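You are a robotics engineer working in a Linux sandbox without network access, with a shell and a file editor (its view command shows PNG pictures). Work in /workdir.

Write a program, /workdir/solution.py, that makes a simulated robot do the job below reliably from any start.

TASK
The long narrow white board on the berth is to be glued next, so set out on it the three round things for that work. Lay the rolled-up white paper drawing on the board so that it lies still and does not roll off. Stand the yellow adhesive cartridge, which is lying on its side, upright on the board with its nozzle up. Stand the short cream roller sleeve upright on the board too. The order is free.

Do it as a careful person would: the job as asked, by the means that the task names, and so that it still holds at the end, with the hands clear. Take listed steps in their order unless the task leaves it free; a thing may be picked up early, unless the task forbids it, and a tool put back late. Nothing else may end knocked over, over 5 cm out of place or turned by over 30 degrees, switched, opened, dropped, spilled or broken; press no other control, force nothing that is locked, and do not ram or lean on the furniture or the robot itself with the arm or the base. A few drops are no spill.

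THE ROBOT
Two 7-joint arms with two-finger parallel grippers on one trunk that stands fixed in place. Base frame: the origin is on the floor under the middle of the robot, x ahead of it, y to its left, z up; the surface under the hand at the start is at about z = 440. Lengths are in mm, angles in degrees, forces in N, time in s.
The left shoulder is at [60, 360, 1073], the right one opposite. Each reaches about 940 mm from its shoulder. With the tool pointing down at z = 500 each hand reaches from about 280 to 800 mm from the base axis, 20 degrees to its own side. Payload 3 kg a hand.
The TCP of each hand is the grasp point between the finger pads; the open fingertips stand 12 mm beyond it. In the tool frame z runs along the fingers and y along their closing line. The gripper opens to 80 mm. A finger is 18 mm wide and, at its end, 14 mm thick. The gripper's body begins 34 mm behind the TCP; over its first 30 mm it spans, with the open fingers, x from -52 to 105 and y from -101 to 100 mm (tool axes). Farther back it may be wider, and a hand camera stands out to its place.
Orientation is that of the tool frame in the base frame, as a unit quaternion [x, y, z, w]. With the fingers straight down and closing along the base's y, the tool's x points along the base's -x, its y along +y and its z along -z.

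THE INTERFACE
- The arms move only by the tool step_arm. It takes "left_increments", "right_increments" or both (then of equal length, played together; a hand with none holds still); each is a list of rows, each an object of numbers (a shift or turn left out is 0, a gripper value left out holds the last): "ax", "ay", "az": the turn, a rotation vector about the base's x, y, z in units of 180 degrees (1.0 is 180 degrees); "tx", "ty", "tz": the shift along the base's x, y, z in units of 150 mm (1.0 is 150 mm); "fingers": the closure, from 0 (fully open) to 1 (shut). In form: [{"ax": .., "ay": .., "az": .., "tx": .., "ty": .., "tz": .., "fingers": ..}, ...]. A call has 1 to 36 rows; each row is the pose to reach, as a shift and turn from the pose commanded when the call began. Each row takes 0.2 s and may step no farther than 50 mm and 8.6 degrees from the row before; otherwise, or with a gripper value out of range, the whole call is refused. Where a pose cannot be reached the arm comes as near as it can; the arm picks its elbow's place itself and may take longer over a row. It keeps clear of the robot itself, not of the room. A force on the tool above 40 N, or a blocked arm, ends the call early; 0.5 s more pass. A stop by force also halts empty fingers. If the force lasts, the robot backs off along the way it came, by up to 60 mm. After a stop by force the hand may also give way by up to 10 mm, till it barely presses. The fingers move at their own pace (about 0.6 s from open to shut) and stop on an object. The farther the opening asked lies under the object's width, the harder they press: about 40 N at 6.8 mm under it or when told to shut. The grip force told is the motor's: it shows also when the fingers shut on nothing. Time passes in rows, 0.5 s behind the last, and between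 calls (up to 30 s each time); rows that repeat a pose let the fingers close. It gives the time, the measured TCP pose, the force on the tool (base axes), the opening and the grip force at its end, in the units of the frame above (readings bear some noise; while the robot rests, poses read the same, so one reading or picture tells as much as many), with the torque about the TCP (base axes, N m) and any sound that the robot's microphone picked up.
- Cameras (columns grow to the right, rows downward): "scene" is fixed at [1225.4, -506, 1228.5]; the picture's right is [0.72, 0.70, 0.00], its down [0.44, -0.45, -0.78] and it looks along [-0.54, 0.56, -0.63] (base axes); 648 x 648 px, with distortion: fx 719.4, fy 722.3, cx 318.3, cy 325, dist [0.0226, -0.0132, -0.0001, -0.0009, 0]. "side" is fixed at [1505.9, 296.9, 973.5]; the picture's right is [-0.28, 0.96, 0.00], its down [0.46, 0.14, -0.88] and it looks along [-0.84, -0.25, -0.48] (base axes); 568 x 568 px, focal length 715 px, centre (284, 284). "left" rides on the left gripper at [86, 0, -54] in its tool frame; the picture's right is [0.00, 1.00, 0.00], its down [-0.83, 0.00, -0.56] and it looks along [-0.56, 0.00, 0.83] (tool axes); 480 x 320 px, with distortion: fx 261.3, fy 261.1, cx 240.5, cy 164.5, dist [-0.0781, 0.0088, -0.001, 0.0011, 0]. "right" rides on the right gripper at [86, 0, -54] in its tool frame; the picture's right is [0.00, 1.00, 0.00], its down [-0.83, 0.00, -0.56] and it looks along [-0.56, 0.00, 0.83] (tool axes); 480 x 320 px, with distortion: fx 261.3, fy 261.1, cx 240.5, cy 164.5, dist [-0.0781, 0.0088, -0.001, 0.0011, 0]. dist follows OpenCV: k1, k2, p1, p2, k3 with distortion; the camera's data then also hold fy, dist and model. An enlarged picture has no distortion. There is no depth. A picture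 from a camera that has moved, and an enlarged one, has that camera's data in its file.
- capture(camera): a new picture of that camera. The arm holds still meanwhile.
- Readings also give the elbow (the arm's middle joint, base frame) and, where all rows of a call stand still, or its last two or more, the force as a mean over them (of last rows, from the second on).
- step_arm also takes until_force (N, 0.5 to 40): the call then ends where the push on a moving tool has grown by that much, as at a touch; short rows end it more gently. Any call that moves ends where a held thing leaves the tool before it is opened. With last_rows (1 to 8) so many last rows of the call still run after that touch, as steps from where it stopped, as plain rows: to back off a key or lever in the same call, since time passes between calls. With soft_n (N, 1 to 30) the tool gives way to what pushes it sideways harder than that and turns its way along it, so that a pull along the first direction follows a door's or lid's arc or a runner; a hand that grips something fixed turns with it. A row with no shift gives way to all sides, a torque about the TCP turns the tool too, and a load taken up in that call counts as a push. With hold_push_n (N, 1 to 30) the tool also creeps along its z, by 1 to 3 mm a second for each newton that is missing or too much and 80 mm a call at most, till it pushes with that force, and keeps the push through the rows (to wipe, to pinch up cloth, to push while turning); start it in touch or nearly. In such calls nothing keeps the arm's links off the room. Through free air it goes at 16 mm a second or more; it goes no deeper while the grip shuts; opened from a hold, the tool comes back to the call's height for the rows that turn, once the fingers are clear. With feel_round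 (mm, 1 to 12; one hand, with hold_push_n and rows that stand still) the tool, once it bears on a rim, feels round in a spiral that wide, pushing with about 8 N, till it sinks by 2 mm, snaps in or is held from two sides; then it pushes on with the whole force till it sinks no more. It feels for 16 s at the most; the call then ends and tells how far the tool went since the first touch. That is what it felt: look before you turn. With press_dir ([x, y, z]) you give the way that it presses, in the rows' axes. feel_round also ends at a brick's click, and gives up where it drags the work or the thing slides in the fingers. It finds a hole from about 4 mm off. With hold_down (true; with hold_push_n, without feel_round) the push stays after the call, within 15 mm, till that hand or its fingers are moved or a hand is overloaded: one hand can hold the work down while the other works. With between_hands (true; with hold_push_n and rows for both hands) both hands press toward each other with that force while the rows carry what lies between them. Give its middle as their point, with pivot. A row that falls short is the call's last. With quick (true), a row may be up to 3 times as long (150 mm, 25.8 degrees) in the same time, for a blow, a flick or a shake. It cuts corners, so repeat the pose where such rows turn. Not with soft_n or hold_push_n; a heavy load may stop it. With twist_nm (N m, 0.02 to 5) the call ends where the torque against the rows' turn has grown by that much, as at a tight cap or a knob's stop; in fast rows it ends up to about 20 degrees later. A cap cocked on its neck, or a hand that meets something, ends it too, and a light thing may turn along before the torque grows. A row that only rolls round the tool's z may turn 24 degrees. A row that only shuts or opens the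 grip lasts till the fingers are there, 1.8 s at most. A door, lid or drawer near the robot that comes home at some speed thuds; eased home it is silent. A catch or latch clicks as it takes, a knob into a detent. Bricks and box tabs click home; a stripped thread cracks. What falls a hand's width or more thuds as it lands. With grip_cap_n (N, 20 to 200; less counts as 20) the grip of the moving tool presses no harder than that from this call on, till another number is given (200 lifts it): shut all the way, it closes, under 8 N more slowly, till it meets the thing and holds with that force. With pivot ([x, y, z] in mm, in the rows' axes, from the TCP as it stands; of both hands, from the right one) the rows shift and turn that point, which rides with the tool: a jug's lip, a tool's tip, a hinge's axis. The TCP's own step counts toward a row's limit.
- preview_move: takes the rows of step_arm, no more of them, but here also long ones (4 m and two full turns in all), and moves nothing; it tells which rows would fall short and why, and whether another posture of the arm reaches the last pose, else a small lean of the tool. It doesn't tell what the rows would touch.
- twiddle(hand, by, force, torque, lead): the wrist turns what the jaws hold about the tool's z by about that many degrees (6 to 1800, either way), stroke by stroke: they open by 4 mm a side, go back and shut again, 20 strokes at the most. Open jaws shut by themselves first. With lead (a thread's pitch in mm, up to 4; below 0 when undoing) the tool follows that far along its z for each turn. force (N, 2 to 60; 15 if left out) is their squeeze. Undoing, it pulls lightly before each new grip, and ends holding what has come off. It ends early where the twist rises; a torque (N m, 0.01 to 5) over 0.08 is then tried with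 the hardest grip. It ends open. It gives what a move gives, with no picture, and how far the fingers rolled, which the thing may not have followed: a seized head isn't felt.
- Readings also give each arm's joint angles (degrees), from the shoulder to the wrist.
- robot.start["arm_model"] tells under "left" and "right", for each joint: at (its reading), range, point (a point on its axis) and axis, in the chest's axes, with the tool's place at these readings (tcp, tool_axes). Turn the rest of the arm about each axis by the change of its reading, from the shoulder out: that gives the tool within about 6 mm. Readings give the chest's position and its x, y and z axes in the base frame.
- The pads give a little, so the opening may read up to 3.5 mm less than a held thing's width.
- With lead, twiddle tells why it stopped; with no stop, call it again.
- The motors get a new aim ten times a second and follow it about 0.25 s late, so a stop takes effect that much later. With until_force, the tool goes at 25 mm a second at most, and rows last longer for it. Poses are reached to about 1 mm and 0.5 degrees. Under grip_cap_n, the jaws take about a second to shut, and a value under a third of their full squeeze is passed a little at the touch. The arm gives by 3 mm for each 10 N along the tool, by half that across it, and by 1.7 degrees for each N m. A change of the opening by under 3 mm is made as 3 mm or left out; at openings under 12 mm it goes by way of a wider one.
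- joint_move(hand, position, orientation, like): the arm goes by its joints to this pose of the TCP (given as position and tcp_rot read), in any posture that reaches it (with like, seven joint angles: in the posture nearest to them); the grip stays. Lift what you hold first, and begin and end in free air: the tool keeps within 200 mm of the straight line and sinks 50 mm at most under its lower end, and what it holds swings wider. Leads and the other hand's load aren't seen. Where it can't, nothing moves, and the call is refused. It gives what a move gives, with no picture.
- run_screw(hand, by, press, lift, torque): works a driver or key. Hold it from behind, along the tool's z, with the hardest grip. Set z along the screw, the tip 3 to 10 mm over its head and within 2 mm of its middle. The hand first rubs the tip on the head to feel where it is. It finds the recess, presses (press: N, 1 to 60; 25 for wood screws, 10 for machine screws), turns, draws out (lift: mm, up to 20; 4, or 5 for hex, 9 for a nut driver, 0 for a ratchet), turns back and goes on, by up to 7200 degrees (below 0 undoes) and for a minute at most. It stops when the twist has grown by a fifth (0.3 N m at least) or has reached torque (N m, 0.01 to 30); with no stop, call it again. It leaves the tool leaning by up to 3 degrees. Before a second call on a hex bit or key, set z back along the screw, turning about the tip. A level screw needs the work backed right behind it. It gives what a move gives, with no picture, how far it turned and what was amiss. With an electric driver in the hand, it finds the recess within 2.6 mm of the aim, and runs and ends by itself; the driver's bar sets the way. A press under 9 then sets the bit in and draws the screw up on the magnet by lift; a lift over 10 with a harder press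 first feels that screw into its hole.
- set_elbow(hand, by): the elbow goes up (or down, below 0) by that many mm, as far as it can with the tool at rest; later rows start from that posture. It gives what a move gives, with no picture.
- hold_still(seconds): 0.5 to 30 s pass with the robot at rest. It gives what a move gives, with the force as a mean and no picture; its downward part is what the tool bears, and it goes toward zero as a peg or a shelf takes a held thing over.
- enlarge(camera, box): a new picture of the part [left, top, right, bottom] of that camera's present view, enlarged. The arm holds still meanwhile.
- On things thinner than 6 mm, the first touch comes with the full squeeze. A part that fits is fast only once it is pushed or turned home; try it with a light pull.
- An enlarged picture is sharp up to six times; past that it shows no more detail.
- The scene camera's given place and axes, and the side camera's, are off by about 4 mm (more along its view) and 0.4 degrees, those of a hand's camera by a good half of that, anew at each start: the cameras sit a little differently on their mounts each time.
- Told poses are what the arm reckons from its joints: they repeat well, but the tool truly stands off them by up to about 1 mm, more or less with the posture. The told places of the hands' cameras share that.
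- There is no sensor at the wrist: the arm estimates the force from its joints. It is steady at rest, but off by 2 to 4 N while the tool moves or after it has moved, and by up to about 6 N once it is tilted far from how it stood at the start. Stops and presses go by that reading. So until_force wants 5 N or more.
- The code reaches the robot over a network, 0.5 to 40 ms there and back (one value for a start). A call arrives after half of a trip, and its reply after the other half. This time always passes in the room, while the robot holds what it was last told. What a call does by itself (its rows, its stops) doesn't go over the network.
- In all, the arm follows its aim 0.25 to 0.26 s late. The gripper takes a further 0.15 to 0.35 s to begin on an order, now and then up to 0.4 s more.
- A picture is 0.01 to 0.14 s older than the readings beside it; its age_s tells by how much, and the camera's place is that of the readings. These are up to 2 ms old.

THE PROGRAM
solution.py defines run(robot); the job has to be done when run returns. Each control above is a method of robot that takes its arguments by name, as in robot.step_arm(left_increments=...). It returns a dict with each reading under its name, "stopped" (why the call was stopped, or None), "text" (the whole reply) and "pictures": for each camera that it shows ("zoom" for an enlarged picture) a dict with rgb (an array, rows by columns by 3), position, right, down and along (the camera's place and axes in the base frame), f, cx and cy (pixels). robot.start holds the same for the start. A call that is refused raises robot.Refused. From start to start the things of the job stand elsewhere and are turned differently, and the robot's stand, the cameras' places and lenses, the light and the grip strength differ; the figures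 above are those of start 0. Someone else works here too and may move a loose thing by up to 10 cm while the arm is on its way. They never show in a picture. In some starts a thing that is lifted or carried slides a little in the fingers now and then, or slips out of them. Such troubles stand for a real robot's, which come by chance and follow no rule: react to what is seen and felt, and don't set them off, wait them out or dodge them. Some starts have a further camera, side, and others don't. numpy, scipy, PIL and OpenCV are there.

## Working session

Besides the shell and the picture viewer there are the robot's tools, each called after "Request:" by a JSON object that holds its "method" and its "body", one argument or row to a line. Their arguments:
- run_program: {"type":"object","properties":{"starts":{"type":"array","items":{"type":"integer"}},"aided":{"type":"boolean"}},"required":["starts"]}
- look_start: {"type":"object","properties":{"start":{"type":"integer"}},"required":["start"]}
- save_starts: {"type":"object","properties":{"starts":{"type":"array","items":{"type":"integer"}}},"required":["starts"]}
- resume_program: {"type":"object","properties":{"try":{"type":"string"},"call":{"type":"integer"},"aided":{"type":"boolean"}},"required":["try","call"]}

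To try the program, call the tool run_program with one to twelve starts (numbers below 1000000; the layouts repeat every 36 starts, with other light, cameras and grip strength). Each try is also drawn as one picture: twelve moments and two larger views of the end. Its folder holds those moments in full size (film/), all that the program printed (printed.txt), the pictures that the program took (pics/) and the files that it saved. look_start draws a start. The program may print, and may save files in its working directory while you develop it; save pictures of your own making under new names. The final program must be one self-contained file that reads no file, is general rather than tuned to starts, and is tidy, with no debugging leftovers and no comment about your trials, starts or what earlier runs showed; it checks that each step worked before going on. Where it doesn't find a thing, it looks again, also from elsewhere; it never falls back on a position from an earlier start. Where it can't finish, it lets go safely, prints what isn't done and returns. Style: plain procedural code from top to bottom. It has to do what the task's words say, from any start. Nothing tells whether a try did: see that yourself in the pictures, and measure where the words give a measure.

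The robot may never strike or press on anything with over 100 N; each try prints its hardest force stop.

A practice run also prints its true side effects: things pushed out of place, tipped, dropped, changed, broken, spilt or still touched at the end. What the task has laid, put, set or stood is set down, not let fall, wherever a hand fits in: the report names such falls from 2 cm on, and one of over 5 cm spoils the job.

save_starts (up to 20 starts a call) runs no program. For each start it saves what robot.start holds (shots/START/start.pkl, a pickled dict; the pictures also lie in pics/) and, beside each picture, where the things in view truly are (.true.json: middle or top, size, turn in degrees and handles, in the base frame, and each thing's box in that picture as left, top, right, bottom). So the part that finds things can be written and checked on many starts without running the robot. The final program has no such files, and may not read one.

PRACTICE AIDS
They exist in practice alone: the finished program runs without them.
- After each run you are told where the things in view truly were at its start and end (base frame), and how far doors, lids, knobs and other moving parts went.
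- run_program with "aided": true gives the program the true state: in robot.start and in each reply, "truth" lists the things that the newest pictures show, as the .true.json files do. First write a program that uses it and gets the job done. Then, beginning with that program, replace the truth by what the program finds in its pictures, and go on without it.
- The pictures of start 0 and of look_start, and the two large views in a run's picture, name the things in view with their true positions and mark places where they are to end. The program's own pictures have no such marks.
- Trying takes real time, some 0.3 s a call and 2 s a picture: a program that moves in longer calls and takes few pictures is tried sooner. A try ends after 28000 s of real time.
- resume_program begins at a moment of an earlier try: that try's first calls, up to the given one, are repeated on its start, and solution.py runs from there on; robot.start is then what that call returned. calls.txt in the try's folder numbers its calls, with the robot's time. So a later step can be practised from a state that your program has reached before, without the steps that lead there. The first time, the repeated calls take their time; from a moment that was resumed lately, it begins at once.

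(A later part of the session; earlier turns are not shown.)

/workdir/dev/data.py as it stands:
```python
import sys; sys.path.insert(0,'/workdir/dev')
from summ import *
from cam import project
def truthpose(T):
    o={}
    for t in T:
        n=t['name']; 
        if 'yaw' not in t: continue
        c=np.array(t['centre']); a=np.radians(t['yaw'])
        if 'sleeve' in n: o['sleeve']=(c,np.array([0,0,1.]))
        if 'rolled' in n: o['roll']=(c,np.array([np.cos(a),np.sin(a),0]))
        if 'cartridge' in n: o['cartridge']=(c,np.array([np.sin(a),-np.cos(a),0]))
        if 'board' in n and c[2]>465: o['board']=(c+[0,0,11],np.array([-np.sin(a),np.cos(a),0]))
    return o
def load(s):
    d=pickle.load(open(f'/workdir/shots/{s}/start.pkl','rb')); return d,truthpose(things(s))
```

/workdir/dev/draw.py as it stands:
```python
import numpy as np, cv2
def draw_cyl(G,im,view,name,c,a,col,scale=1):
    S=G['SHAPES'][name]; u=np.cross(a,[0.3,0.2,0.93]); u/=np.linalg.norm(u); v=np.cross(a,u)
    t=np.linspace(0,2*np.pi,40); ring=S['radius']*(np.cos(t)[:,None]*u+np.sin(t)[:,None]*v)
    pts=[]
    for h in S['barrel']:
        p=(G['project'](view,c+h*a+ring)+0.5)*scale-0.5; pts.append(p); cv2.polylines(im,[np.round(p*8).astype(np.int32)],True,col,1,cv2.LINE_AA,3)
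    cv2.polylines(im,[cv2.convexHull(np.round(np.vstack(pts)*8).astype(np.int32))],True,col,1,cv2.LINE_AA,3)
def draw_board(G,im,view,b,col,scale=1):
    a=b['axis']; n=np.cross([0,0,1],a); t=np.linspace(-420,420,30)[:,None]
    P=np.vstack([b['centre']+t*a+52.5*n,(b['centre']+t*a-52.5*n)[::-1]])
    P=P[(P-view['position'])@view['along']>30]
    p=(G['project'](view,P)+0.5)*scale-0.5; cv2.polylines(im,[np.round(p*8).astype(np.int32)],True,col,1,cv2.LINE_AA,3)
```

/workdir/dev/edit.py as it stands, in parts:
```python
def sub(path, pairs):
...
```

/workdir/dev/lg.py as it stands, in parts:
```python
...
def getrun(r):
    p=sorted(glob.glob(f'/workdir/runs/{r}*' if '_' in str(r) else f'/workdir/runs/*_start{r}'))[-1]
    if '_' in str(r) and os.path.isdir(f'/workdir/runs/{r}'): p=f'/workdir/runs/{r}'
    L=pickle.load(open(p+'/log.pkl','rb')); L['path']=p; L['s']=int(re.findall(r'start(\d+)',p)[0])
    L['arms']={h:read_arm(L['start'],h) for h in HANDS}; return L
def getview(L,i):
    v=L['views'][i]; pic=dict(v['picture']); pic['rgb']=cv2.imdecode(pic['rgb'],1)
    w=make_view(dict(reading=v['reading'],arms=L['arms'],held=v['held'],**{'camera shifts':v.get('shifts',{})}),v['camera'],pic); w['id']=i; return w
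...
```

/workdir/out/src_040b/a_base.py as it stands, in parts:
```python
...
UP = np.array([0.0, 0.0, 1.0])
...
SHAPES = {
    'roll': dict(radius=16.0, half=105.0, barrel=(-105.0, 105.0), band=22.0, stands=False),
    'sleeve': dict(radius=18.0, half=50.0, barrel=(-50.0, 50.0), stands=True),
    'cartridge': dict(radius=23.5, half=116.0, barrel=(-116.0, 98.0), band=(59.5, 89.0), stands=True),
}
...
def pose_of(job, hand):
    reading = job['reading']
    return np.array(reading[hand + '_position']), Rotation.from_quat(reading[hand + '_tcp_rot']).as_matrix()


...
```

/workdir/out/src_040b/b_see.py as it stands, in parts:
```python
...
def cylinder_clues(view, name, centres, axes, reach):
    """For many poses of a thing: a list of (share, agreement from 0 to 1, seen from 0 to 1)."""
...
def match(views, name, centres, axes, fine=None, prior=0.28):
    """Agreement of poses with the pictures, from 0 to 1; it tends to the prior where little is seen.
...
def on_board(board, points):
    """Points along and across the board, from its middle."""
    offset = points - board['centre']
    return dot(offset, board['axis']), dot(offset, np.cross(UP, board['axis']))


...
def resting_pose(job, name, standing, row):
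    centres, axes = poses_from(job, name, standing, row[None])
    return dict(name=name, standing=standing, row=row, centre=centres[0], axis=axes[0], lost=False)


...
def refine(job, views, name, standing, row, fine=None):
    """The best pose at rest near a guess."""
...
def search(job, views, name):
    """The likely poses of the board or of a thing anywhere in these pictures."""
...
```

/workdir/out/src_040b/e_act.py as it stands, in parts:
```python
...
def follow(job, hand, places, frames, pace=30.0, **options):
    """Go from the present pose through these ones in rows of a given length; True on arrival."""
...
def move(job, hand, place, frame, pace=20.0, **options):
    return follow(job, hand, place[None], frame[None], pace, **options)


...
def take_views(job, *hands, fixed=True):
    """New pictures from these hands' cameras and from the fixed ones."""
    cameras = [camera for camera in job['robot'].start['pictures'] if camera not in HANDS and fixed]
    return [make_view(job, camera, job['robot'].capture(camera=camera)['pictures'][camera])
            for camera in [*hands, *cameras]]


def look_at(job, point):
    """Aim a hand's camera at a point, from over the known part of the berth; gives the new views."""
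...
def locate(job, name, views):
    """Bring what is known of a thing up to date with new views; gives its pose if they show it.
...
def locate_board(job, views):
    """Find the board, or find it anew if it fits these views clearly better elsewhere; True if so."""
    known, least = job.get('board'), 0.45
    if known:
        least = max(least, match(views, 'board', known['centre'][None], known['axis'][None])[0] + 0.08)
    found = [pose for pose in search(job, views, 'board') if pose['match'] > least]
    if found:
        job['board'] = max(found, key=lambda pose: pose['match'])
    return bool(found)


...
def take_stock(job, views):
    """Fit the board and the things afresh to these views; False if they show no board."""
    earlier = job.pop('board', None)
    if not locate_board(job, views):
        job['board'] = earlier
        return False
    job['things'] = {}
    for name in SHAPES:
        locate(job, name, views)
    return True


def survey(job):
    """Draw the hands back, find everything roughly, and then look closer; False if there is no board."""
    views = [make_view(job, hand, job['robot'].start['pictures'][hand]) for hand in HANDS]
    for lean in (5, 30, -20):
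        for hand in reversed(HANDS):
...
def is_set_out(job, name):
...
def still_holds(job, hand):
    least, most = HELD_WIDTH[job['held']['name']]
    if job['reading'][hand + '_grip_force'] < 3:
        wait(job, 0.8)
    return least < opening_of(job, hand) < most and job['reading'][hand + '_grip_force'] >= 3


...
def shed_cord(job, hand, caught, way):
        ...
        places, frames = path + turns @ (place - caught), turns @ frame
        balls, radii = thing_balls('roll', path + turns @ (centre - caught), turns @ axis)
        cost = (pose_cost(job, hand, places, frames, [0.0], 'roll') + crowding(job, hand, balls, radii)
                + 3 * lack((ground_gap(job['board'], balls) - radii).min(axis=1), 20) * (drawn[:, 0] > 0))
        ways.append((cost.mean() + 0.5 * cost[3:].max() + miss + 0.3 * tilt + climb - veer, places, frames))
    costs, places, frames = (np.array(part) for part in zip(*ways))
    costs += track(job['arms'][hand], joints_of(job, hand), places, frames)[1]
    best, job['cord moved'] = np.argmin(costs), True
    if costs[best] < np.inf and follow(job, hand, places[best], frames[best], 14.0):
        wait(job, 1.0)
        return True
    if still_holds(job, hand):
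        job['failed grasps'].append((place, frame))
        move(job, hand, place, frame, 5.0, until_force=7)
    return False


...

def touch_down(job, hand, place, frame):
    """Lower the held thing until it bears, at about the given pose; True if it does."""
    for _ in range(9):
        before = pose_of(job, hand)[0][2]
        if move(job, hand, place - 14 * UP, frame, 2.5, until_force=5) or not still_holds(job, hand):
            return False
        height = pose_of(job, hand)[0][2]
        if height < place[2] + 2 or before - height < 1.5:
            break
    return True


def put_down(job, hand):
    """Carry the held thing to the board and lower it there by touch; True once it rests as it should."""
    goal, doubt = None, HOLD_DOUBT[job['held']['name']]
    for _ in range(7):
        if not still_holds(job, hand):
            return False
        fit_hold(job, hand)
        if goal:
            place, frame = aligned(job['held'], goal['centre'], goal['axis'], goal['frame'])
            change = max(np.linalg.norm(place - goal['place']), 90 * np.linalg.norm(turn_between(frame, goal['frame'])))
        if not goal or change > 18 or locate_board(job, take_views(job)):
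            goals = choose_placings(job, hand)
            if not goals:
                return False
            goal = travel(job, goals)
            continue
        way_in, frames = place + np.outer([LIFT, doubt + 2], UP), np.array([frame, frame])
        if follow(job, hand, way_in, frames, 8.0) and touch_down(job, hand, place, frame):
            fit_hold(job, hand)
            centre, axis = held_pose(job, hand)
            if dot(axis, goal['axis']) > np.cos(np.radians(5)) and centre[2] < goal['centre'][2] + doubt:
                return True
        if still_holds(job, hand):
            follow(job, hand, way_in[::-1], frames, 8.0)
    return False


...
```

```bash
cd /workdir && cat dev/lg.py dev/hook.py build.sh; ls runs | tail -20
```

```text
import sys,pickle,glob,json,time,re; sys.path.insert(0,'/workdir/dev')
import os; os.chdir('/workdir')
exec(''.join(open(f).read() for f in sorted(glob.glob('/workdir/src/*.py'))))
import draw
from data import load,S as SHOTS
def getrun(r):
    p=sorted(glob.glob(f'/workdir/runs/{r}*' if '_' in str(r) else f'/workdir/runs/*_start{r}'))[-1]
    if '_' in str(r) and os.path.isdir(f'/workdir/runs/{r}'): p=f'/workdir/runs/{r}'
    L=pickle.load(open(p+'/log.pkl','rb')); L['path']=p; L['s']=int(re.findall(r'start(\d+)',p)[0])
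    L['arms']={h:read_arm(L['start'],h) for h in HANDS}; return L
def getview(L,i):
    v=L['views'][i]; pic=dict(v['picture']); pic['rgb']=cv2.imdecode(pic['rgb'],1)
    w=make_view(dict(reading=v['reading'],arms=L['arms'],held=v['held'],**{'camera shifts':v.get('shifts',{})}),v['camera'],pic); w['id']=i; return w
def getjob(L,e,i=None):
    i=e['views'][0] if i is None else i
    b=e['board']; b=b and dict(b,axis=b['axis']*np.sign(b['axis']@b['centre']))
    return dict(reading=L['views'][i]['reading'],arms=L['arms'],board=b,things=dict(e['things']),held=e['held'],prospects={})
def truth(L): return load(L['s']%36)[1]
def overlay(L,i,e,job=None):
    v=getview(L,i); im=v['rgb'].copy(); G=globals()
    if e.get('board'): draw.draw_board(G,im,v,e['board'],(0,200,255))
    for p in e['things'].values(): draw.draw_cyl(G,im,v,p['name'],p['centre'],p['axis'],(255,0,0))
    if e.get('held') and e.get('hand'):
        p,F=pose_of(dict(reading=L['views'][i]['reading']),e['hand']); h=e['held']; draw.draw_cyl(G,im,v,h['name'],p+F@h['centre'],F@h['axis'],(0,255,0))
    if e.get('cord') is not None and len(e['cord']):
        for p in project(v,e['cord'][::4]): cv2.circle(im,(int(p[0]),int(p[1])),1,(255,0,255),-1)
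    cv2.putText(im,f"{L['s']}:{i} {e['kind']}",(5,20),0,0.6,(255,0,0),2)
    return im
def sheet(ims,name='out/a.png',cols=3,w=480,h=320):
    out=[]
    for im in ims:
        k=min(w/im.shape[1],h/im.shape[0]); r=cv2.resize(im,None,fx=k,fy=k,interpolation=cv2.INTER_AREA); c=np.zeros((h,w,3),np.uint8); c[:r.shape[0],:r.shape[1]]=r[:h,:w]; out.append(c)
    while len(out)%cols: out.append(out[0]*0)
    cv2.imwrite(name,np.vstack([np.hstack(out[i:i+cols]) for i in range(0,len(out),cols)])[...,::-1])
if __name__=='__main__':
    ims=[]
    for arg in sys.argv[1:]:
        r,ids=arg.split(':'); L=getrun(r)
        for i in map(int,ids.split(',')):
            es=[e for e in L['events'] if i in e['views']]
            ims.append(overlay(L,i,es[-1] if es else dict(kind='',things={})))
    sheet(ims)


# ======================= development hook (not part of the final program)
import pickle as _pk, time as _tm
_LOG = dict(views=[], events=[])
_T0 = _tm.time(); _LAST = []
def _r(x, n=0):
    return np.round(np.asarray(x, float), n).tolist() if n else np.round(np.asarray(x, float)).astype(int).tolist()
def _ps(p):
    if not p: return str(p)
    return f"{p['name']}{'^' if p.get('standing') else '_'} {_r(p['centre'])} ax{_r(p['axis'],2)} m{p.get('match',0):.2f}"
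def _say(job, *a):
    print(f"[{job['reading']['t']:.0f}|{_tm.time()-_T0:.0f}]", *a)
def _wrap(name, after):
    f = globals()[name]
    def g(*a, **k):
        r = f(*a, **k); after(r, *a, **k); return r
    globals()[name] = g
def _mv(v, job, camera, picture):
    v['id'] = len(_LOG['views']); _LAST[:] = [v]
    rd = {k: x for k, x in job['reading'].items() if k not in ('pictures', 'text', 'truth')}
    _LOG['views'].append(dict(camera=camera, picture=dict(picture), reading=rd, held=job['held'], shifts=dict(job['camera shifts']), truth=job.get('truth')))
def _ids(views): return [v['id'] for v in views]
def _ev(kind, job, **k):
    _LOG['events'].append(dict(kind=kind, t=job['reading']['t'], board=job.get('board'), things=dict(job['things']), held=job['held'], cord=job.get('cord'), **k))
def _loc(r, job, name, views):
    _say(job, 'locate', name, _ids(views), _ps(r), '' if r or name not in job['things'] else 'LOST' if job['things'][name]['lost'] else 'kept'); _ev('locate', job, name=name, views=_ids(views), result=r)
def _stock(r, job, views):
    _say(job, 'stock', r, _ps(job.get('board')))
def _room(r, job, views):
    _say(job, 'cord', _r(job['cord'][[0, 97, 157]]) if len(job['cord']) else None, {k: _r(v) for k, v in job['camera shifts'].items()}); _ev('stock', job, views=_ids(views))
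def _fh(r, job, hand):
    if job['held']['name'] != 'cartridge': return
    _c, _a = held_pose(job, hand); r = held_match(_LAST[0], _c[None], _a[None], 1.0)[0]
    views = [dict(id=len(_LOG['views']) - 1)]
    h = job['held']; _say(job, 'hold', _ids(views), f'm{r:.2f}', _r(h['centre'], 1), 'ang %.1f' % np.degrees(np.arctan2(h['axis'][0], h['axis'][2]))); _ev('hold', job, hand=hand, views=_ids(views))
def _send(r, job, hand, places, frames, opening=None, **o):
    d = job['reading']; p, F = pose_of(job, hand)
    _say(job, ' send', hand[0], len(places), _r(p), 'z', _r(F[:, 2], 1), 'e%.0f' % np.linalg.norm(p - places[-1]), 'q', _r(d[hand + '_joint angles']), 'w', d[hand + '_gripper_width'], 'g', round(d[hand + '_grip_force']), 'F', _r(d[hand + '_contact_force']), (d['stopped'] or '')[:90], *[(k, v) for k, v in d.items() if ('sound' in k or 'heard' in k) and v])
def _gs(r, job, name):
    _say(job, 'grasps', name, [(g['hand'][0], float(round(g['cost'], 2)), _r(g['hold']['centre']), _r(g['frame'][:, 2], 1), _r(g['frame'][:, 0], 1)) for g in r[:2]])
def _pl(r, job, hand):
    _say(job, 'placings', [(float(round(g['cost'], 2)), _r(on_board(job['board'], g['centre'])[0]), _r(g['frame'][:, 2], 1), _r(g['frame'][:, 0], 1)) for g in r[:2]])
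def _rt(r, job, goal):
    hand, place = goal['hand'], goal['place'] + goal['hover']
    _say(job, ' route', hand[0], _r(place), 'cost %.2f' % r[2], 'top', _r(r[0][:, 2].max()))
for _n, _f in (('shed_cord', lambda r, job, *a: _say(job, 'shed', r, _r(a[1]), _r(a[2], 2))), ('nudge', lambda r, job, *a: _say(job, 'nudged')), ('locate_board', lambda r, job, *a: r and _say(job, 'BOARD', _ps(job['board']))), ('make_view', _mv), ('locate', _loc), ('take_stock', _stock), ('map_room', _room), ('fit_hold', _fh), ('send', _send), ('choose_grasps', _gs), ('choose_placings', _pl), ('plan_route', _rt)):
    _wrap(_n, _f)
_run = run
def run(robot):
    import traceback
    _LOG['start'] = {k: v for k, v in robot.start.items() if k != 'pictures'}
    try:
        _run(robot)
    except Exception:
        traceback.print_exc(file=__import__('sys').stdout)
    finally:
        for v in _LOG['views']:
            v['picture']['rgb'] = cv2.imencode('.png', np.ascontiguousarray(v['picture']['rgb']))[1]
        _pk.dump(_LOG, open('log.pkl', 'wb'))
        print(' ' * 3000)
#!/bin/sh
cd /workdir
cat src/a_base.py src/b_see.py src/c_room.py src/d_plan.py src/e_act.py > out/final.py
if [ "$1" = final ]; then cp out/final.py solution.py; else cat out/final.py dev/hook.py > solution.py; fi
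python3 -m py_compile solution.py && wc -l out/final.py
038_start378
039_start380
039_start385
039_start386
039_start387
039_start389
039_start390
039_start391
039_start392
039_start393
039_start394
039_start395
040_start244
040_start396
040_start400
040_start404
040_start411
040_start413
040_start416
040_start419
```

```bash
cd /workdir && grep -l "BOARD" runs/03[5-9]*/printed.txt runs/040*/printed.txt | while read f; do echo $f $(awk '/ cord /{c++} /BOARD/{if(c>=2) print $1,$4,$5,$6,$NF}' $f | tr '\n' ';'); done | grep "\[" ; cat > dev/t_board2.py <<'EOF'
import sys; sys.path.insert(0,'/workdir/dev')
from lg import *
for r in sys.argv[1:]:
    L=getrun(r)
    stock=[e for e in L['events'] if e['kind']=='stock'][-1]
    known=stock['board']; last=max(stock['views'])
    # groups of views containing fixed cameras after the survey
    groups=[];cur=[]
    for i,v in enumerate(L['views']):
        if i<=last: continue
        if cur and (L['views'][cur[-1]]['reading']['t']!=v['reading']['t'] and abs(L['views'][cur[-1]]['reading']['t']-v['reading']['t'])>0.01): groups.append(cur);cur=[]
        cur.append(i)
    groups.append(cur)
    for g in groups:
        if not any(L['views'][i]['camera']=='scene' for i in g): continue
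        views=[getview(L,i) for i in g]; job=dict(board=known)
        m0=match(views,'board',known['centre'][None],known['axis'][None])[0]
        ref=refine(job,views,'board',False,known['row'],3.0)
        f=max(search(job,views,'board'),key=lambda p:p['match'],default=None)
        if f is None: print(r,g,'%.2f none'%m0); continue
        al,ac=on_board(known,f['centre'])
        print(r,g,'known %.2f refined %.2f found %.2f'%(m0,ref['match'],f['match']),'al %.0f ac %.0f'%(al,ac),'<<<' if f['match']>m0+0.04 else '')
EOF
timeout 550 python3 dev/t_board2.py 040_start419 040_start404 040_start416 040_start413
```

```text
runs/040_start419/printed.txt [130|488] [705, 179, 484] m0.70;[294|967] [654, 181, 484] m0.60;
040_start419 [12, 13] known 0.75 refined 0.77 found 0.77 al 3 ac -7 
040_start419 [14, 15, 16, 17] known 0.69 refined 0.69 found 0.69 al 1 ac -0 
040_start419 [21, 22, 23] known 0.71 refined 0.73 found 0.73 al 3 ac -8 
040_start419 [25, 26, 27, 28] known 0.62 refined 0.66 found 0.70 al 51 ac -6 <<<
040_start419 [29, 30, 31, 32] known 0.62 refined 0.67 found 0.67 al -6 ac -6 <<<
040_start419 [33, 34, 35, 36] known 0.62 refined 0.66 found 0.66 al -6 ac -7 <<<
040_start419 [37, 38, 39, 40] known 0.62 refined 0.67 found 0.67 al -6 ac -7 <<<
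040_start419 [43, 44, 45, 46] known 0.60 refined 0.60 found 0.60 al -2 ac 1 
040_start419 [49, 50, 51, 52] known 0.61 refined 0.61 found 0.61 al 1 ac -0 
040_start419 [55, 56, 57, 58] known 0.60 refined 0.60 found 0.60 al 0 ac -0 
040_start419 [61, 62] known 0.66 refined 0.67 found 0.67 al 2 ac -7 
040_start419 [63, 64, 65, 66] known 0.61 refined 0.66 found 0.50 al 453 ac -7 
040_start419 [67, 68, 69, 70] known 0.61 refined 0.66 found 0.68 al 109 ac -6 <<<
040_start419 [71, 72, 73, 74] known 0.61 refined 0.66 found 0.69 al 109 ac -7 <<<
040_start419 [75, 76, 77, 78] known 0.60 refined 0.66 found 0.53 al 351 ac -6 
040_start419 [79, 80, 81, 82] known 0.59 refined 0.66 found 0.68 al 108 ac -7 <<<
040_start419 [83, 84, 85, 86] known 0.61 refined 0.66 found 0.55 al 351 ac -6 
040_start419 [87, 88, 89, 90] known 0.61 refined 0.66 found 0.50 al 453 ac -7 
040_start419 [91, 92, 93, 94] known 0.61 refined 0.66 found 0.69 al 51 ac -6 <<<
040_start419 [95, 96, 97, 98] known 0.61 refined 0.66 found 0.70 al 51 ac -6 <<<
040_start419 [99, 100, 101, 102] known 0.56 refined 0.59 found 0.60 al 88 ac -4 
040_start404 [12, 13] known 0.66 refined 0.66 found 0.66 al -1 ac -0 
040_start404 [14, 15, 16, 17] known 0.53 refined 0.54 found 0.54 al 0 ac -1 
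040_start404 [21, 22, 23] known 0.59 refined 0.60 found 0.60 al 0 ac -2 
040_start404 [25, 26, 27, 28] known 0.53 refined 0.54 found 0.49 al 52 ac -1 
040_start404 [31, 32, 33, 34] known 0.47 refined 0.49 found 0.48 al 64 ac -0 
040_start404 [37, 38] known 0.59 refined 0.60 found 0.60 al -0 ac -1 
040_start404 [39, 40, 41, 42] known 0.53 refined 0.53 found 0.49 al 561 ac -2 
040_start404 [43, 44, 45, 46] known 0.50 refined 0.50 found 0.48 al 64 ac -0 
040_start416 [12, 13] known 0.79 refined 0.80 found 0.80 al 1 ac -0 
040_start416 [14, 15, 16, 17] known 0.66 refined 0.67 found 0.67 al -1 ac 0 
040_start416 [21, 22, 23] known 0.74 refined 0.74 found 0.74 al 2 ac -0 
040_start416 [25, 26, 27, 28] known 0.61 refined 0.62 found 0.62 al -1 ac -1 
040_start416 [31, 32] known 0.73 refined 0.73 found 0.73 al 1 ac -0 
040_start416 [33, 34, 35, 36] known 0.59 refined 0.61 found 0.61 al -0 ac -0 
040_start416 [37, 38, 39, 40] known 0.59 refined 0.61 found 0.61 al -0 ac 0 
040_start413 [12, 13] known 0.71 refined 0.70 found 0.71 al 5 ac 1 
040_start413 [14, 15, 16, 17] known 0.75 refined 0.74 found 0.74 al 2 ac 1 
040_start413 [21, 22, 23] known 0.68 refined 0.67 found 0.68 al 5 ac 1 
040_start413 [25, 26, 27, 28] known 0.64 refined 0.63 found 0.66 al 97 ac 1 
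040_start413 [31, 32] known 0.65 refined 0.65 found 0.67 al 242 ac 3 
040_start413 [33, 34, 35, 36] known 0.61 refined 0.61 found 0.59 al 221 ac 1 
040_start413 [37, 38, 39, 40] known 0.61 refined 0.62 found 0.62 al 1 ac 0 
```

```bash
cd /workdir && grep -v " send\| route" runs/040_start419/printed.txt | cut -c1-200 | sed -n 18,120p
```

```text
[27|148] grasps sleeve [('r', 0.82, [0, 0, 32], [-0.0, 0.0, -1.0], [-1.0, 0.0, 0.0]), ('r', 0.84, [0, 0, 32], [-0.0, -0.0, -1.0], [-0.9, -0.5, 0.0])]
[52|212] locate sleeve [10] sleeve^ [698, -220, 490] ax[0.0, 0.0, 1.0] m0.84 
[54|219] locate sleeve [11] sleeve^ [698, -219, 490] ax[0.0, 0.0, 1.0] m0.87 
[62|246] placings [(0.83, -326, [-0.0, 0.0, -1.0], [-1.0, 0.0, 0.0]), (0.87, -326, [-0.0, 0.0, -1.0], [-0.9, 0.5, 0.0])]
[82|346] locate roll [14, 15, 16, 17] roll_ [451, -268, 460] ax[-0.99, -0.09, -0.04] m0.61 
[82|347] locate sleeve [14, 15, 16, 17] sleeve^ [329, 182, 534] ax[0.0, 0.0, 1.0] m0.81 
[82|348] locate cartridge [14, 15, 16, 17] cartridge_ [488, 17, 465] ax[-0.95, 0.3, -0.01] m0.82 
[82|350] grasps cartridge [('l', 1.72, [-25, 0, 2], [0.0, -0.0, -1.0], [-1.0, 0.3, -0.0]), ('r', 1.79, [-25, 0, 2], [0.0, -0.0, -1.0], [-1.0, 0.3, -0.0])]
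[102|401] locate cartridge [18] cartridge_ [492, 18, 464] ax[-0.95, 0.32, -0.0] m0.84 
[104|407] locate cartridge [19] cartridge_ [492, 18, 464] ax[-0.95, 0.32, -0.0] m0.80 
[111|431] hold [20] m0.59 [-25.6, 0.0, 2.3] ang 89.1
[111|431] placings [(0.99, -386, [-0.5, 0.9, 0.0], [0.0, -0.0, 1.0]), (2.05, -386, [-0.9, 0.5, 0.0], [0.0, -0.0, 1.0])]
[118|452] hold [21] m0.67 [-25.7, 0.0, 2.5] ang 90.0
[123|468] hold [24] m0.70 [-25.8, 0.0, 2.6] ang 90.1
[130|488] BOARD board_ [705, 179, 484] ax[1.0, 0.07, 0.0] m0.70
[130|489] locate roll [25, 26, 27, 28] roll_ [448, -267, 467] ax[-0.98, -0.19, -0.1] m0.71 
[130|490] locate sleeve [25, 26, 27, 28] sleeve^ [324, 182, 534] ax[0.0, 0.0, 1.0] m0.70 
[130|490] locate cartridge [25, 26, 27, 28] None kept
[130|491] grasps cartridge []
[136|511] locate roll [29, 30, 31, 32] roll_ [449, -267, 467] ax[-0.98, -0.19, -0.11] m0.71 
[136|511] locate sleeve [29, 30, 31, 32] sleeve^ [325, 182, 534] ax[0.0, 0.0, 1.0] m0.72 
[136|512] locate cartridge [29, 30, 31, 32] None kept
[136|513] grasps cartridge []
[144|535] locate roll [33, 34, 35, 36] roll_ [449, -267, 467] ax[-0.98, -0.19, -0.1] m0.71 
[144|536] locate sleeve [33, 34, 35, 36] sleeve^ [325, 182, 534] ax[0.0, 0.0, 1.0] m0.70 
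[144|536] locate cartridge [33, 34, 35, 36] None kept
[144|538] grasps cartridge []
[150|560] locate roll [37, 38, 39, 40] roll_ [448, -267, 467] ax[-0.98, -0.19, -0.1] m0.71 
[150|562] locate sleeve [37, 38, 39, 40] sleeve^ [324, 182, 534] ax[0.0, 0.0, 1.0] m0.69 
[150|563] locate cartridge [37, 38, 39, 40] None kept
[150|563] grasps roll []
[168|606] locate roll [41] roll_ [451, -258, 459] ax[-0.98, -0.2, -0.03] m0.71 
[171|613] locate roll [42] roll_ [451, -260, 467] ax[-0.97, -0.2, -0.11] m0.72 
[193|695] nudged
[195|710] locate roll [43, 44, 45, 46] roll_ [422, -174, 456] ax[-0.98, -0.19, -0.0] m0.75 
[195|711] locate sleeve [43, 44, 45, 46] sleeve^ [330, 181, 534] ax[0.0, 0.0, 1.0] m0.71 
[195|712] locate cartridge [43, 44, 45, 46] cartridge_ [86, 248, 464] ax[0.84, -0.54, -0.0] m0.70 
[205|735] grasps roll []
[210|753] locate roll [47] roll_ [414, -176, 457] ax[-0.98, -0.2, 0.01] m0.77 
[212|758] locate roll [48] roll_ [414, -176, 456] ax[-0.98, -0.2, 0.0] m0.79 
[242|827] nudged
[244|837] locate roll [49, 50, 51, 52] roll_ [437, -273, 456] ax[-0.94, -0.33, 0.0] m0.76 
[244|838] locate sleeve [49, 50, 51, 52] sleeve^ [332, 179, 534] ax[0.0, 0.0, 1.0] m0.74 
[244|838] locate cartridge [49, 50, 51, 52] cartridge_ [82, 243, 464] ax[0.88, -0.47, 0.0] m0.71 
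[253|851] grasps roll []
[260|863] locate roll [53] roll_ [445, -270, 457] ax[-0.95, -0.33, 0.01] m0.80 
[262|867] locate roll [54] roll_ [444, -270, 456] ax[-0.95, -0.32, -0.0] m0.75 
[292|954] nudged
[294|967] BOARD board_ [654, 181, 484] ax[1.0, 0.07, 0.0] m0.60
[294|968] locate roll [55, 56, 57, 58] roll_ [414, -179, 456] ax[-0.95, -0.31, -0.0] m0.75 
[294|969] locate sleeve [55, 56, 57, 58] sleeve^ [330, 180, 534] ax[0.0, 0.0, 1.0] m0.75 
[294|971] locate cartridge [55, 56, 57, 58] cartridge_ [82, 242, 464] ax[0.88, -0.47, -0.0] m0.71 
[294|972] grasps roll [('l', 2.73, [60, 0, 2], [0.0, 0.0, -1.0], [0.9, 0.3, 0.0]), ('l', 3.52, [-60, 0, 2], [0.0, 0.0, -1.0], [-0.9, -0.3, -0.0])]
[317|1019] locate roll [59] roll_ [406, -182, 456] ax[-0.96, -0.29, -0.0] m0.67 
[319|1024] locate roll [60] roll_ [406, -182, 456] ax[-0.95, -0.3, 0.0] m0.61 
[326|1039] placings [(2.48, 94, [-0.0, 0.2, -1.0], [1.0, 0.1, 0.0]), (9.55, 64, [-0.0, -0.0, -1.0], [-1.0, -0.1, 0.0])]
[345|1098] locate roll [63, 64, 65, 66] roll_ [751, 168, 500] ax[-0.98, -0.19, 0.0] m0.62 
[345|1098] locate sleeve [63, 64, 65, 66] sleeve^ [329, 181, 534] ax[0.0, 0.0, 1.0] m0.83 
[345|1099] locate cartridge [63, 64, 65, 66] cartridge_ [201, 219, 508] ax[-0.7, 0.72, 0.0] m0.60 
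[345|1099] grasps cartridge []
[345|1099] nudged
[350|1114] locate roll [67, 68, 69, 70] roll_ [751, 167, 500] ax[-1.0, -0.09, -0.0] m0.64 
[350|1115] locate sleeve [67, 68, 69, 70] sleeve^ [329, 183, 534] ax[0.0, 0.0, 1.0] m0.82 
[350|1116] locate cartridge [67, 68, 69, 70] cartridge_ [202, 219, 508] ax[-0.69, 0.72, 0.0] m0.61 
[350|1116] grasps cartridge []
[350|1116] nudged
[356|1131] locate roll [71, 72, 73, 74] roll_ [751, 167, 500] ax[-1.0, -0.09, -0.0] m0.62 
[356|1132] locate sleeve [71, 72, 73, 74] sleeve^ [328, 180, 534] ax[0.0, 0.0, 1.0] m0.84 
[356|1132] locate cartridge [71, 72, 73, 74] cartridge_ [201, 218, 507] ax[-0.7, 0.72, -0.0] m0.59 
[356|1132] grasps cartridge []
[356|1132] nudged
[361|1147] locate roll [75, 76, 77, 78] roll_ [751, 167, 500] ax[-0.98, -0.18, -0.0] m0.59 
[361|1148] locate sleeve [75, 76, 77, 78] sleeve^ [328, 180, 534] ax[0.0, 0.0, 1.0] m0.84 
[361|1149] locate cartridge [75, 76, 77, 78] cartridge_ [202, 220, 507] ax[-0.69, 0.72, -0.0] m0.61 
[361|1149] grasps cartridge []
[361|1149] nudged
[366|1165] locate roll [79, 80, 81, 82] roll_ [751, 167, 500] ax[-0.99, -0.13, -0.0] m0.63 
[366|1165] locate sleeve [79, 80, 81, 82] sleeve^ [328, 180, 534] ax[0.0, 0.0, 1.0] m0.83 
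[366|1166] locate cartridge [79, 80, 81, 82] cartridge_ [202, 219, 507] ax[-0.69, 0.72, -0.0] m0.60 
[366|1166] grasps cartridge []
[366|1166] nudged
[372|1182] locate roll [83, 84, 85, 86] roll_ [751, 168, 500] ax[-0.98, -0.19, 0.0] m0.62 
[372|1182] locate sleeve [83, 84, 85, 86] sleeve^ [328, 181, 534] ax[0.0, 0.0, 1.0] m0.83 
[372|1183] locate cartridge [83, 84, 85, 86] cartridge_ [202, 220, 507] ax[-0.69, 0.72, -0.0] m0.61 
[372|1183] grasps cartridge []
[372|1183] nudged
[377|1198] locate roll [87, 88, 89, 90] roll_ [751, 168, 500] ax[-0.98, -0.19, 0.0] m0.62 
[377|1199] locate sleeve [87, 88, 89, 90] sleeve^ [328, 181, 534] ax[0.0, 0.0, 1.0] m0.83 
[377|1200] locate cartridge [87, 88, 89, 90] cartridge_ [202, 220, 508] ax[-0.69, 0.72, 0.0] m0.61 
[377|1200] grasps cartridge []
[377|1200] nudged
[382|1216] locate roll [91, 92, 93, 94] roll_ [751, 168, 500] ax[-1.0, -0.09, -0.0] m0.64 
[382|1217] locate sleeve [91, 92, 93, 94] sleeve^ [328, 181, 534] ax[0.0, 0.0, 1.0] m0.84 
[382|1219] locate cartridge [91, 92, 93, 94] cartridge_ [202, 220, 508] ax[-0.69, 0.72, 0.0] m0.60 
[382|1219] grasps cartridge []
[382|1219] nudged
[389|1240] locate roll [95, 96, 97, 98] roll_ [751, 167, 500] ax[-0.99, -0.13, -0.0] m0.65 
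[389|1241] locate sleeve [95, 96, 97, 98] sleeve^ [328, 181, 534] ax[0.0, 0.0, 1.0] m0.84 
[389|1242] locate cartridge [95, 96, 97, 98] cartridge_ [202, 220, 508] ax[-0.69, 0.72, 0.0] m0.61 
[403|1281] locate roll [99, 100, 101, 102] roll_ [753, 164, 500] ax[-1.0, -0.08, -0.0] m0.65 
[403|1282] locate sleeve [99, 100, 101, 102] sleeve^ [328, 182, 534] ax[0.0, 0.0, 1.0] m0.81 
[403|1284] locate cartridge [99, 100, 101, 102] cartridge^ [268, 150, 600] ax[0.0, 0.0, 1.0] m0.64 
All three are set out.
```

```bash
cd /workdir && cat > dev/t_loc419.py <<'EOF'
import sys; sys.path.insert(0,'/workdir/dev')
from lg import *
L=getrun('040_start419')
stock=[e for e in L['events'] if e['kind']=='stock'][-1]
for g in ([25,26,27,28],[43,44,45,46],[49,50,51,52],[55,56,57,58],[63,64,65,66],[99,100,101,102]):
    views=[getview(L,i) for i in g]; job=dict(board=stock['board'],things={})
    k=resting_pose(job,'cartridge',True,np.array([268.,150,0,0]))
    out=[]
    for v in views:
        cl=cylinder_clues(v,'cartridge',k['centre'][None],k['axis'][None],v['slack'])
        w=sum(s*seen.mean() for s,a,seen in cl); t=sum(s*(a*seen).mean() for s,a,seen in cl)
        out.append('%s w%.2f a%.2f'%(v['camera'],w,t/max(w,1e-6)))
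    r=refine(job,views,'cartridge',True,k['row'])
    print(g,out,'known %.2f %.2f ref %.2f'%(match(views,'cartridge',k['centre'][None],k['axis'][None])[0],match(views,'cartridge',k['centre'][None],k['axis'][None],prior=.8)[0],r['match']),r['centre'].round())
    for p in search(job,views,'cartridge'):
        if p['match']>0.45: print('    ',p['standing'],p['centre'].round(),'%.2f'%p['match'])
EOF
python3 dev/t_loc419.py; python3 dev/lg.py 040_start419:43,44,45,46,65,66
```

```text
[25, 26, 27, 28] ['right w0.00 a0.00', 'left w0.84 a0.53', 'scene w0.00 a0.00', 'side w0.77 a0.60'] known 0.52 0.59 ref 0.66 [271. 142. 600.]
     False [237. 219. 504.] 0.52
     True [270. 142. 600.] 0.66
     True [273. 140. 600.] 0.65
[43, 44, 45, 46] ['right w0.00 a0.00', 'left w0.45 a1.00', 'scene w0.00 a0.00', 'side w1.00 a0.67'] known 0.73 0.81 ref 0.78 [271. 147. 600.]
     False [ 86. 248. 464.] 0.69
     False [ 70. 253. 465.] 0.66
     False [ 26. 303. 467.] 0.56
     False [ 68. 261. 464.] 0.68
     True [271. 147. 600.] 0.78
     True [164. 198. 556.] 0.60
[49, 50, 51, 52] ['right w0.00 a0.00', 'left w0.45 a1.00', 'scene w0.28 a0.80', 'side w1.00 a0.67'] known 0.74 0.81 ref 0.80 [268. 146. 600.]
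     False [ 83. 241. 464.] 0.71
     False [ 64. 254. 464.] 0.71
     False [ 64. 249. 464.] 0.71
     False [ 34. 299. 467.] 0.56
     True [270. 146. 600.] 0.80
     True [162. 198. 556.] 0.57
[55, 56, 57, 58] ['right w0.00 a0.00', 'left w0.45 a1.00', 'scene w0.00 a0.00', 'side w1.00 a0.67'] known 0.73 0.81 ref 0.78 [271. 147. 600.]
     False [ 80. 241. 464.] 0.71
     False [ 67. 247. 464.] 0.70
     False [ 64. 258. 464.] 0.71
     False [ 33. 299. 468.] 0.56
     True [271. 147. 600.] 0.78
     True [164. 198. 556.] 0.59
[63, 64, 65, 66] ['right w0.28 a0.19', 'left w0.00 a0.00', 'scene w1.00 a0.63', 'side w1.00 a0.65'] known 0.52 0.58 ref 0.57 [277. 140. 600.]
     False [211. 229. 507.] 0.55
     False [212. 214. 507.] 0.55
     False [200. 220. 507.] 0.61
     True [276. 140. 600.] 0.57
[99, 100, 101, 102] ['right w0.28 a0.20', 'left w0.45 a1.00', 'scene w1.00 a0.67', 'side w1.00 a0.66'] known 0.64 0.69 ref 0.65 [268. 149. 600.]
     True [268. 149. 600.] 0.65
```

View /workdir/out/a.png

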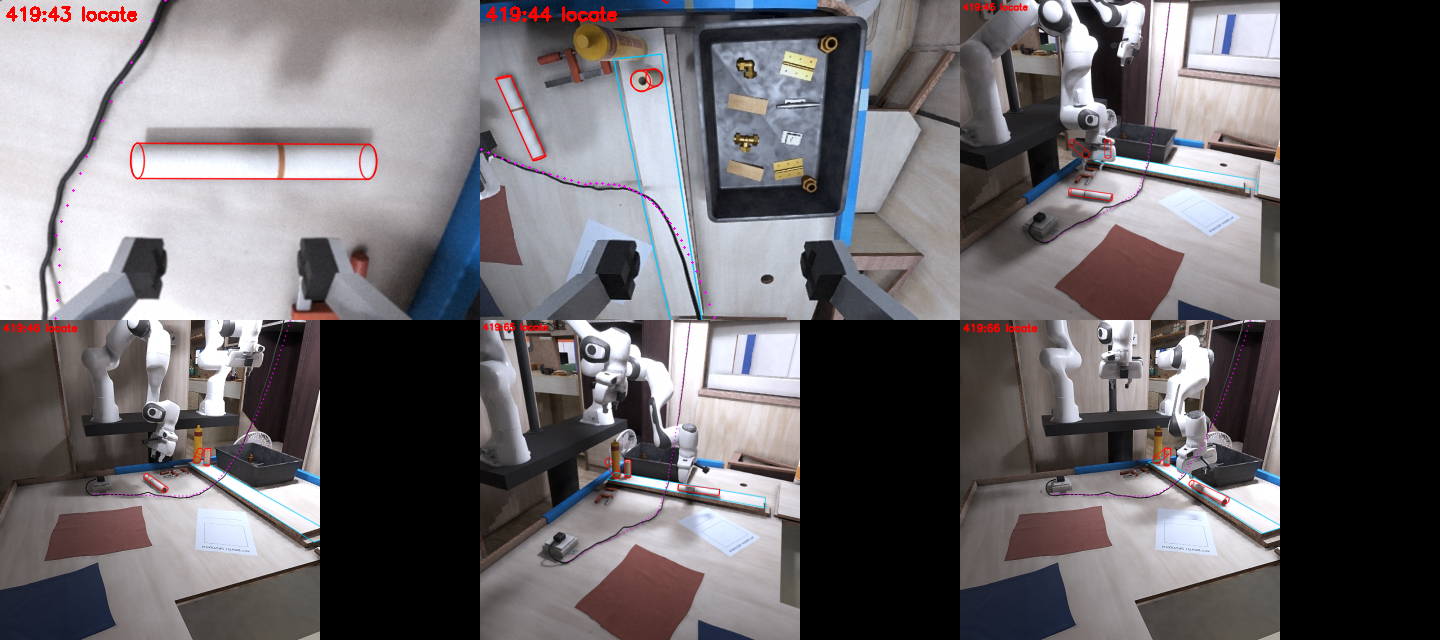

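```bash
cd /workdir && grep -v " route" runs/040_start404/printed.txt | cut -c1-190 | sed -n '/grasps roll/,$p' | head -70; cat runs/040_start404/calls.txt | tail -40 | cut -c1-150
```

```text
[128|365] grasps roll [('r', 2.94, [20, 0, 5], [-0.0, 0.0, -1.0], [-0.9, 0.3, 0.0]), ('r', 3.14, [40, 0, 2], [0.1, -0.2, -1.0], [0.9, -0.3, 0.2])]
[134|374]  send r 14 [537, -400, 608] z [-0.0, 0.0, -1.0] e0 q [-2, 53, 0, 126, 15, 2, 2] w 54.3 g 0 F [0, 2, 0] 
[134|377] locate roll [29] roll_ [519, -389, 469] ax[-0.93, 0.33, -0.13] m0.64 
[136|380]  send r 7 [540, -397, 534] z [-0.0, 0.0, -1.0] e0 q [-2, 66, 0, 114, 15, 3, 3] w 54.3 g 0 F [-2, 0, 0] 
[136|381] locate roll [30] roll_ [517, -394, 462] ax[-0.94, 0.35, -0.06] m0.61 
[139|388]  send r 14 [536, -402, 465] z [-0.1, 0.0, -1.0] e1 q [-4, 77, 0, 102, 14, 7, 3] w 54.3 g 0 F [-2, 0, -1] 
[142|398]  send r 3 [536, -402, 465] z [-0.1, 0.0, -1.0] e0 q [-4, 77, 0, 102, 14, 8, 3] w 30.4 g 19 F [-2, 1, 0] 
[148|430]  send r 24 [554, -393, 527] z [0.0, 0.6, -0.8] e0 q [-26, 71, 14, 101, 51, 30, 23] w 30.0 g 19 F [0, 0, 0] 
[152|452]  send r 23 [613, -332, 531] z [0.2, 0.6, -0.8] e174 q [-21, 74, 20, 96, 62, 19, 33] w 30.4 g 19 F [-8, -8, -2] stopped in row 15 (right hand): the force on the tool passed its limi
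[158|481]  send r 25 [589, -352, 510] z [-0.0, 0.5, -0.9] e4 q [-14, 74, 11, 96, 46, 22, 23] w 30.0 g 18 F [0, 1, -2] 
[163|508]  send r 25 [561, -379, 486] z [-0.1, 0.3, -1.0] e0 q [-8, 75, 5, 98, 33, 18, 9] w 30.0 g 18 F [1, 0, -1] 
[168|535]  send r 24 [537, -402, 465] z [-0.1, 0.0, -1.0] e1 q [-1, 77, -1, 101, 22, 9, -3] w 30.0 g 18 F [0, 2, -2] 
[168|535] shed False [554, -408, 464] [0.46, 0.89, 0.0]
[170|544]  send r 3 [537, -402, 465] z [-0.1, 0.0, -1.0] e0 q [-1, 77, -1, 101, 22, 9, -3] w 54.3 g 0 F [0, 3, -1] 
[172|553]  send r 6 [544, -404, 535] z [-0.1, 0.0, -1.0] e1 q [0, 66, -2, 111, 22, 10, -3] w 54.0 g 0 F [0, 2, -1] 
[178|572]  send r 16 [420, -141, 950] z [-0.2, 0.0, -1.0] e1 q [30, -6, 0, 143, 7, 53, 24] w 54.0 g 0 F [-1, 0, -1] 
[180|586] locate roll [31, 32, 33, 34] roll_ [526, -363, 463] ax[-0.76, 0.64, 0.06] m0.57 
[180|587] locate sleeve [31, 32, 33, 34] sleeve^ [374, 138, 534] ax[0.0, 0.0, 1.0] m0.78 
[180|588] locate cartridge [31, 32, 33, 34] cartridge^ [320, 100, 600] ax[0.0, 0.0, 1.0] m0.70 
[180|588] grasps roll [('r', 2.79, [40, 0, 2], [-0.0, 0.0, -1.0], [0.8, -0.6, -0.1]), ('r', 5.93, [-20, 0, -1], [-0.1, 0.3, -1.0], [-0.8, 0.6, 0.2])]
[190|611]  send r 21 [501, -343, 597] z [-0.1, 0.0, -1.0] e1 q [-5, 54, 2, 129, -16, 0, -127] w 54.0 g 0 F [-1, 2, -1] 
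[190|614] locate roll [35] roll_ [516, -364, 457] ax[-0.75, 0.67, -0.01] m0.44 
[192|619]  send r 7 [487, -338, 518] z [0.0, 0.0, -1.0] e1 q [3, 68, -2, 122, -15, -10, -122] w 54.0 g 0 F [0, 2, -1] 
[192|620] locate roll [36] roll_ [514, -364, 460] ax[-0.69, 0.72, 0.04] m0.63 
[196|627]  send r 14 [486, -335, 463] z [-0.0, 0.0, -1.0] e0 q [1, 77, -1, 112, -14, -8, -120] w 54.0 g 0 F [-1, 2, -1] 
[198|634]  send r 3 [486, -335, 463] z [-0.0, 0.0, -1.0] e0 q [1, 77, -1, 112, -14, -8, -120] w 30.4 g 18 F [0, 2, 0] 
[203|660]  send r 19 [572, -322, 550] z [0.1, 0.5, -0.9] e0 q [-35, 74, 29, 112, 8, 3, -110] w 30.4 g 18 F [1, 1, 0] 
[208|681]  send r 19 [733, -144, 574] z [0.2, 0.5, -0.9] e1 q [-3, 82, 24, 75, 15, 16, -87] w 30.4 g 19 F [0, 1, -1] 
[209|686] shed True [554, -406, 458] [0.46, 0.89, 0.0]
[209|686] placings [(2.6, -236, [-0.0, -0.0, -1.0], [-1.0, -0.1, 0.0])]
[215|701]  send r 19 [508, 98, 542] z [0.0, 0.0, -1.0] e1 q [59, 78, -14, 80, 32, 26, 23] w 30.4 g 18 F [-1, 2, -2] 
[217|710]  send r 3 [507, 100, 519] z [-0.0, 0.0, -1.0] e1 q [59, 82, -14, 75, 31, 26, 25] w 30.4 g 18 F [0, 0, -2] 
[218|712]  send r 13 [508, 99, 516] z [0.0, 0.0, -1.0] e29 q [59, 82, -13, 75, 31, 26, 25] w 30.4 g 18 F [-2, 0, 0] stopped in row 3 (right hand): the force on the tool changed by as much as
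[219|715]  send r 12 [507, 99, 516] z [0.0, -0.0, -1.0] e28 q [59, 83, -14, 74, 31, 27, 25] w 30.4 g 19 F [-1, 1, -1] stopped in row 3 (right hand): the force on the tool changed by as much 
[220|717]  send r 3 [507, 99, 516] z [-0.0, -0.0, -1.0] e0 q [59, 83, -14, 74, 31, 27, 25] w 37.2 g 0 F [0, 1, 0] 
[222|719]  send r 3 [507, 99, 516] z [-0.0, -0.0, -1.0] e0 q [59, 83, -14, 74, 31, 27, 25] w 54.3 g 0 F [0, 1, 0] 
[224|721]  send r 6 [507, 99, 585] z [-0.0, -0.0, -1.0] e1 q [60, 70, -14, 86, 31, 27, 24] w 54.3 g 0 F [0, 2, 0] 
[226|731] locate roll [39, 40, 41, 42] roll_ [451, 96, 501] ax[1.0, 0.05, -0.01] m0.53 
[226|732] locate sleeve [39, 40, 41, 42] sleeve^ [373, 137, 534] ax[0.0, 0.0, 1.0] m0.70 
[226|733] locate cartridge [39, 40, 41, 42] cartridge^ [319, 101, 600] ax[0.0, 0.0, 1.0] m0.70 
[234|746]  send r 15 [420, -140, 950] z [-0.2, 0.0, -1.0] e1 q [62, -7, -33, 143, 3, 53, 28] w 54.3 g 0 F [0, 1, -1] 
[241|757]  send r 15 [508, -120, 505] z [-0.0, 0.0, -1.0] e0 q [30, 72, 0, 106, 8, 2, 22] w 0.0 g 1 F [-1, 1, 1] 
[245|763]  send r 17 [508, -120, 454] z [0.0, 0.0, -1.0] e1 q [30, 81, 0, 97, 8, 2, 22] w 0.0 g 1 F [0, 2, 0] 
[249|768]  send r 18 [595, -114, 454] z [0.0, 0.0, -1.0] e0 q [27, 87, -2, 78, 6, 15, 20] w 0.0 g 2 F [-1, 1, -1] 
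[253|774]  send r 17 [673, -108, 456] z [0.0, 0.0, -1.0] e5 q [24, 99, -3, 49, 5, 32, 20] w 0.0 g 1 F [-1, 1, 0] 
[256|778]  send r 10 [622, -112, 516] z [0.0, 0.0, -1.0] e1 q [26, 78, -2, 84, 6, 18, 20] w 79.4 g 0 F [1, 1, -1] 
[261|788]  send r 15 [420, -140, 950] z [-0.2, 0.0, -1.0] e1 q [28, -5, 2, 143, 8, 53, 24] w 79.4 g 0 F [0, 1, -1] 
[263|799] locate roll [43, 44, 45, 46] roll_ [450, 95, 503] ax[1.0, 0.06, -0.03] m0.54 
[263|800] locate sleeve [43, 44, 45, 46] sleeve^ [373, 138, 534] ax[0.0, 0.0, 1.0] m0.76 
[263|802] locate cartridge [43, 44, 45, 46] cartridge^ [321, 99, 600] ax[0.0, 0.0, 1.0] m0.70 
All three are set out.
                                                                                                                                                                                              
77 179.6 s capture
78 179.7 s capture
79 179.7 s capture
80 179.8 s capture
81 190.1 s step_arm
82 190.1 s capture
83 192.3 s step_arm
84 192.3 s capture
85 195.9 s step_arm
86 198.0 s step_arm
87 203.3 s step_arm
88 207.6 s step_arm
89 209.1 s hold_still
90 215.2 s step_arm
91 215.2 s capture
92 215.4 s capture
93 217.0 s step_arm
94 218.1 s step_arm
95 219.2 s step_arm
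96 220.5 s step_arm
97 221.8 s step_arm
98 223.5 s step_arm
99 225.5 s hold_still
100 225.5 s capture
101 225.6 s capture
102 225.6 s capture
103 225.7 s capture
104 234.5 s step_arm
105 236.2 s joint_move
106 241.2 s step_arm
107 245.1 s step_arm
108 249.2 s step_arm
109 253.2 s step_arm
110 255.7 s step_arm
111 261.4 s step_arm
112 263.4 s hold_still
113 263.4 s capture
114 263.4 s capture
115 263.5 s capture
116 263.6 s capture
```

```bash
cd /workdir && cat > dev/e10a.py <<'EOF'
import sys; sys.path.insert(0,'/workdir/dev')
from edit import sub
sub('src/e_act.py',[
("known['axis'][None])[0] + 0.08)","known['axis'][None])[0] + 0.15)"),
("follow(job, hand, places[best], frames[best], 14.0):","follow(job, hand, places[best], frames[best], 14.0, until_force=20):"),
(('def touch_down(','def put_down('),'''def touch_down(job, hand, place, frame):
    """Lower the held thing until it bears, at about the given pose; True if it does.

    A thing that hangs askew bears early, and a firmer push turns it straight between the pads.
    """
    force = 5
    for _ in range(12):
        before = pose_of(job, hand)[0][2]
        if move(job, hand, place - 14 * UP, frame, 2.5, until_force=force) or not still_holds(job, hand):
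            return False
        height = pose_of(job, hand)[0][2]
        stalled = before - height < 1.5
        if height < place[2] + 2 + 3 * stalled or stalled and force > 12:
            break
        force += 4 * stalled
    return True


'''),
("""    for name in SHAPES:
        locate(job, name, views)


def run(""","""    for name in SHAPES:
        settled = is_set_out(job, name) and job['things'][name]
        locate(job, name, views)
        if settled and not is_set_out(job, name):                            # look closer before undoing any work
            job['things'][name] = settled
            locate(job, name, look_at(job, settled['centre']) + take_views(job))


def run("""),
])
EOF
cat dev/edit.py; python3 dev/e10a.py; grep -n "def put_down" -B22 src/e_act.py | head -40; ./build.sh
```

```text
def sub(path, pairs):
    s=open(path).read()
    for a,b in pairs:
        if isinstance(a,tuple):
            i=s.index(a[0]); j=s.index(a[1],i) if a[1] else len(s); s=s[:i]+b+s[j:]
        else:
            assert a in s,(path,a); s=s.replace(a,b)
    open(path,'w').write(s)
418-        shift(job, hand, 60 * UP - 0.3 * sweep, 8.0, opening=80.0)
419-        park(job, hand)
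420-
421-
422-def touch_down(job, hand, place, frame):
423-    """Lower the held thing until it bears, at about the given pose; True if it does.
424-
425-    A thing that hangs askew bears early, and a firmer push turns it straight between the pads.
426-    """
427-    force = 5
428-    for _ in range(12):
429-        before = pose_of(job, hand)[0][2]
430-        if move(job, hand, place - 14 * UP, frame, 2.5, until_force=force) or not still_holds(job, hand):
431-            return False
432-        height = pose_of(job, hand)[0][2]
433-        stalled = before - height < 1.5
434-        if height < place[2] + 2 + 3 * stalled or stalled and force > 12:
435-            break
436-        force += 4 * stalled
437-    return True
438-
439-
440:def put_down(job, hand):
1580 out/final.py
```

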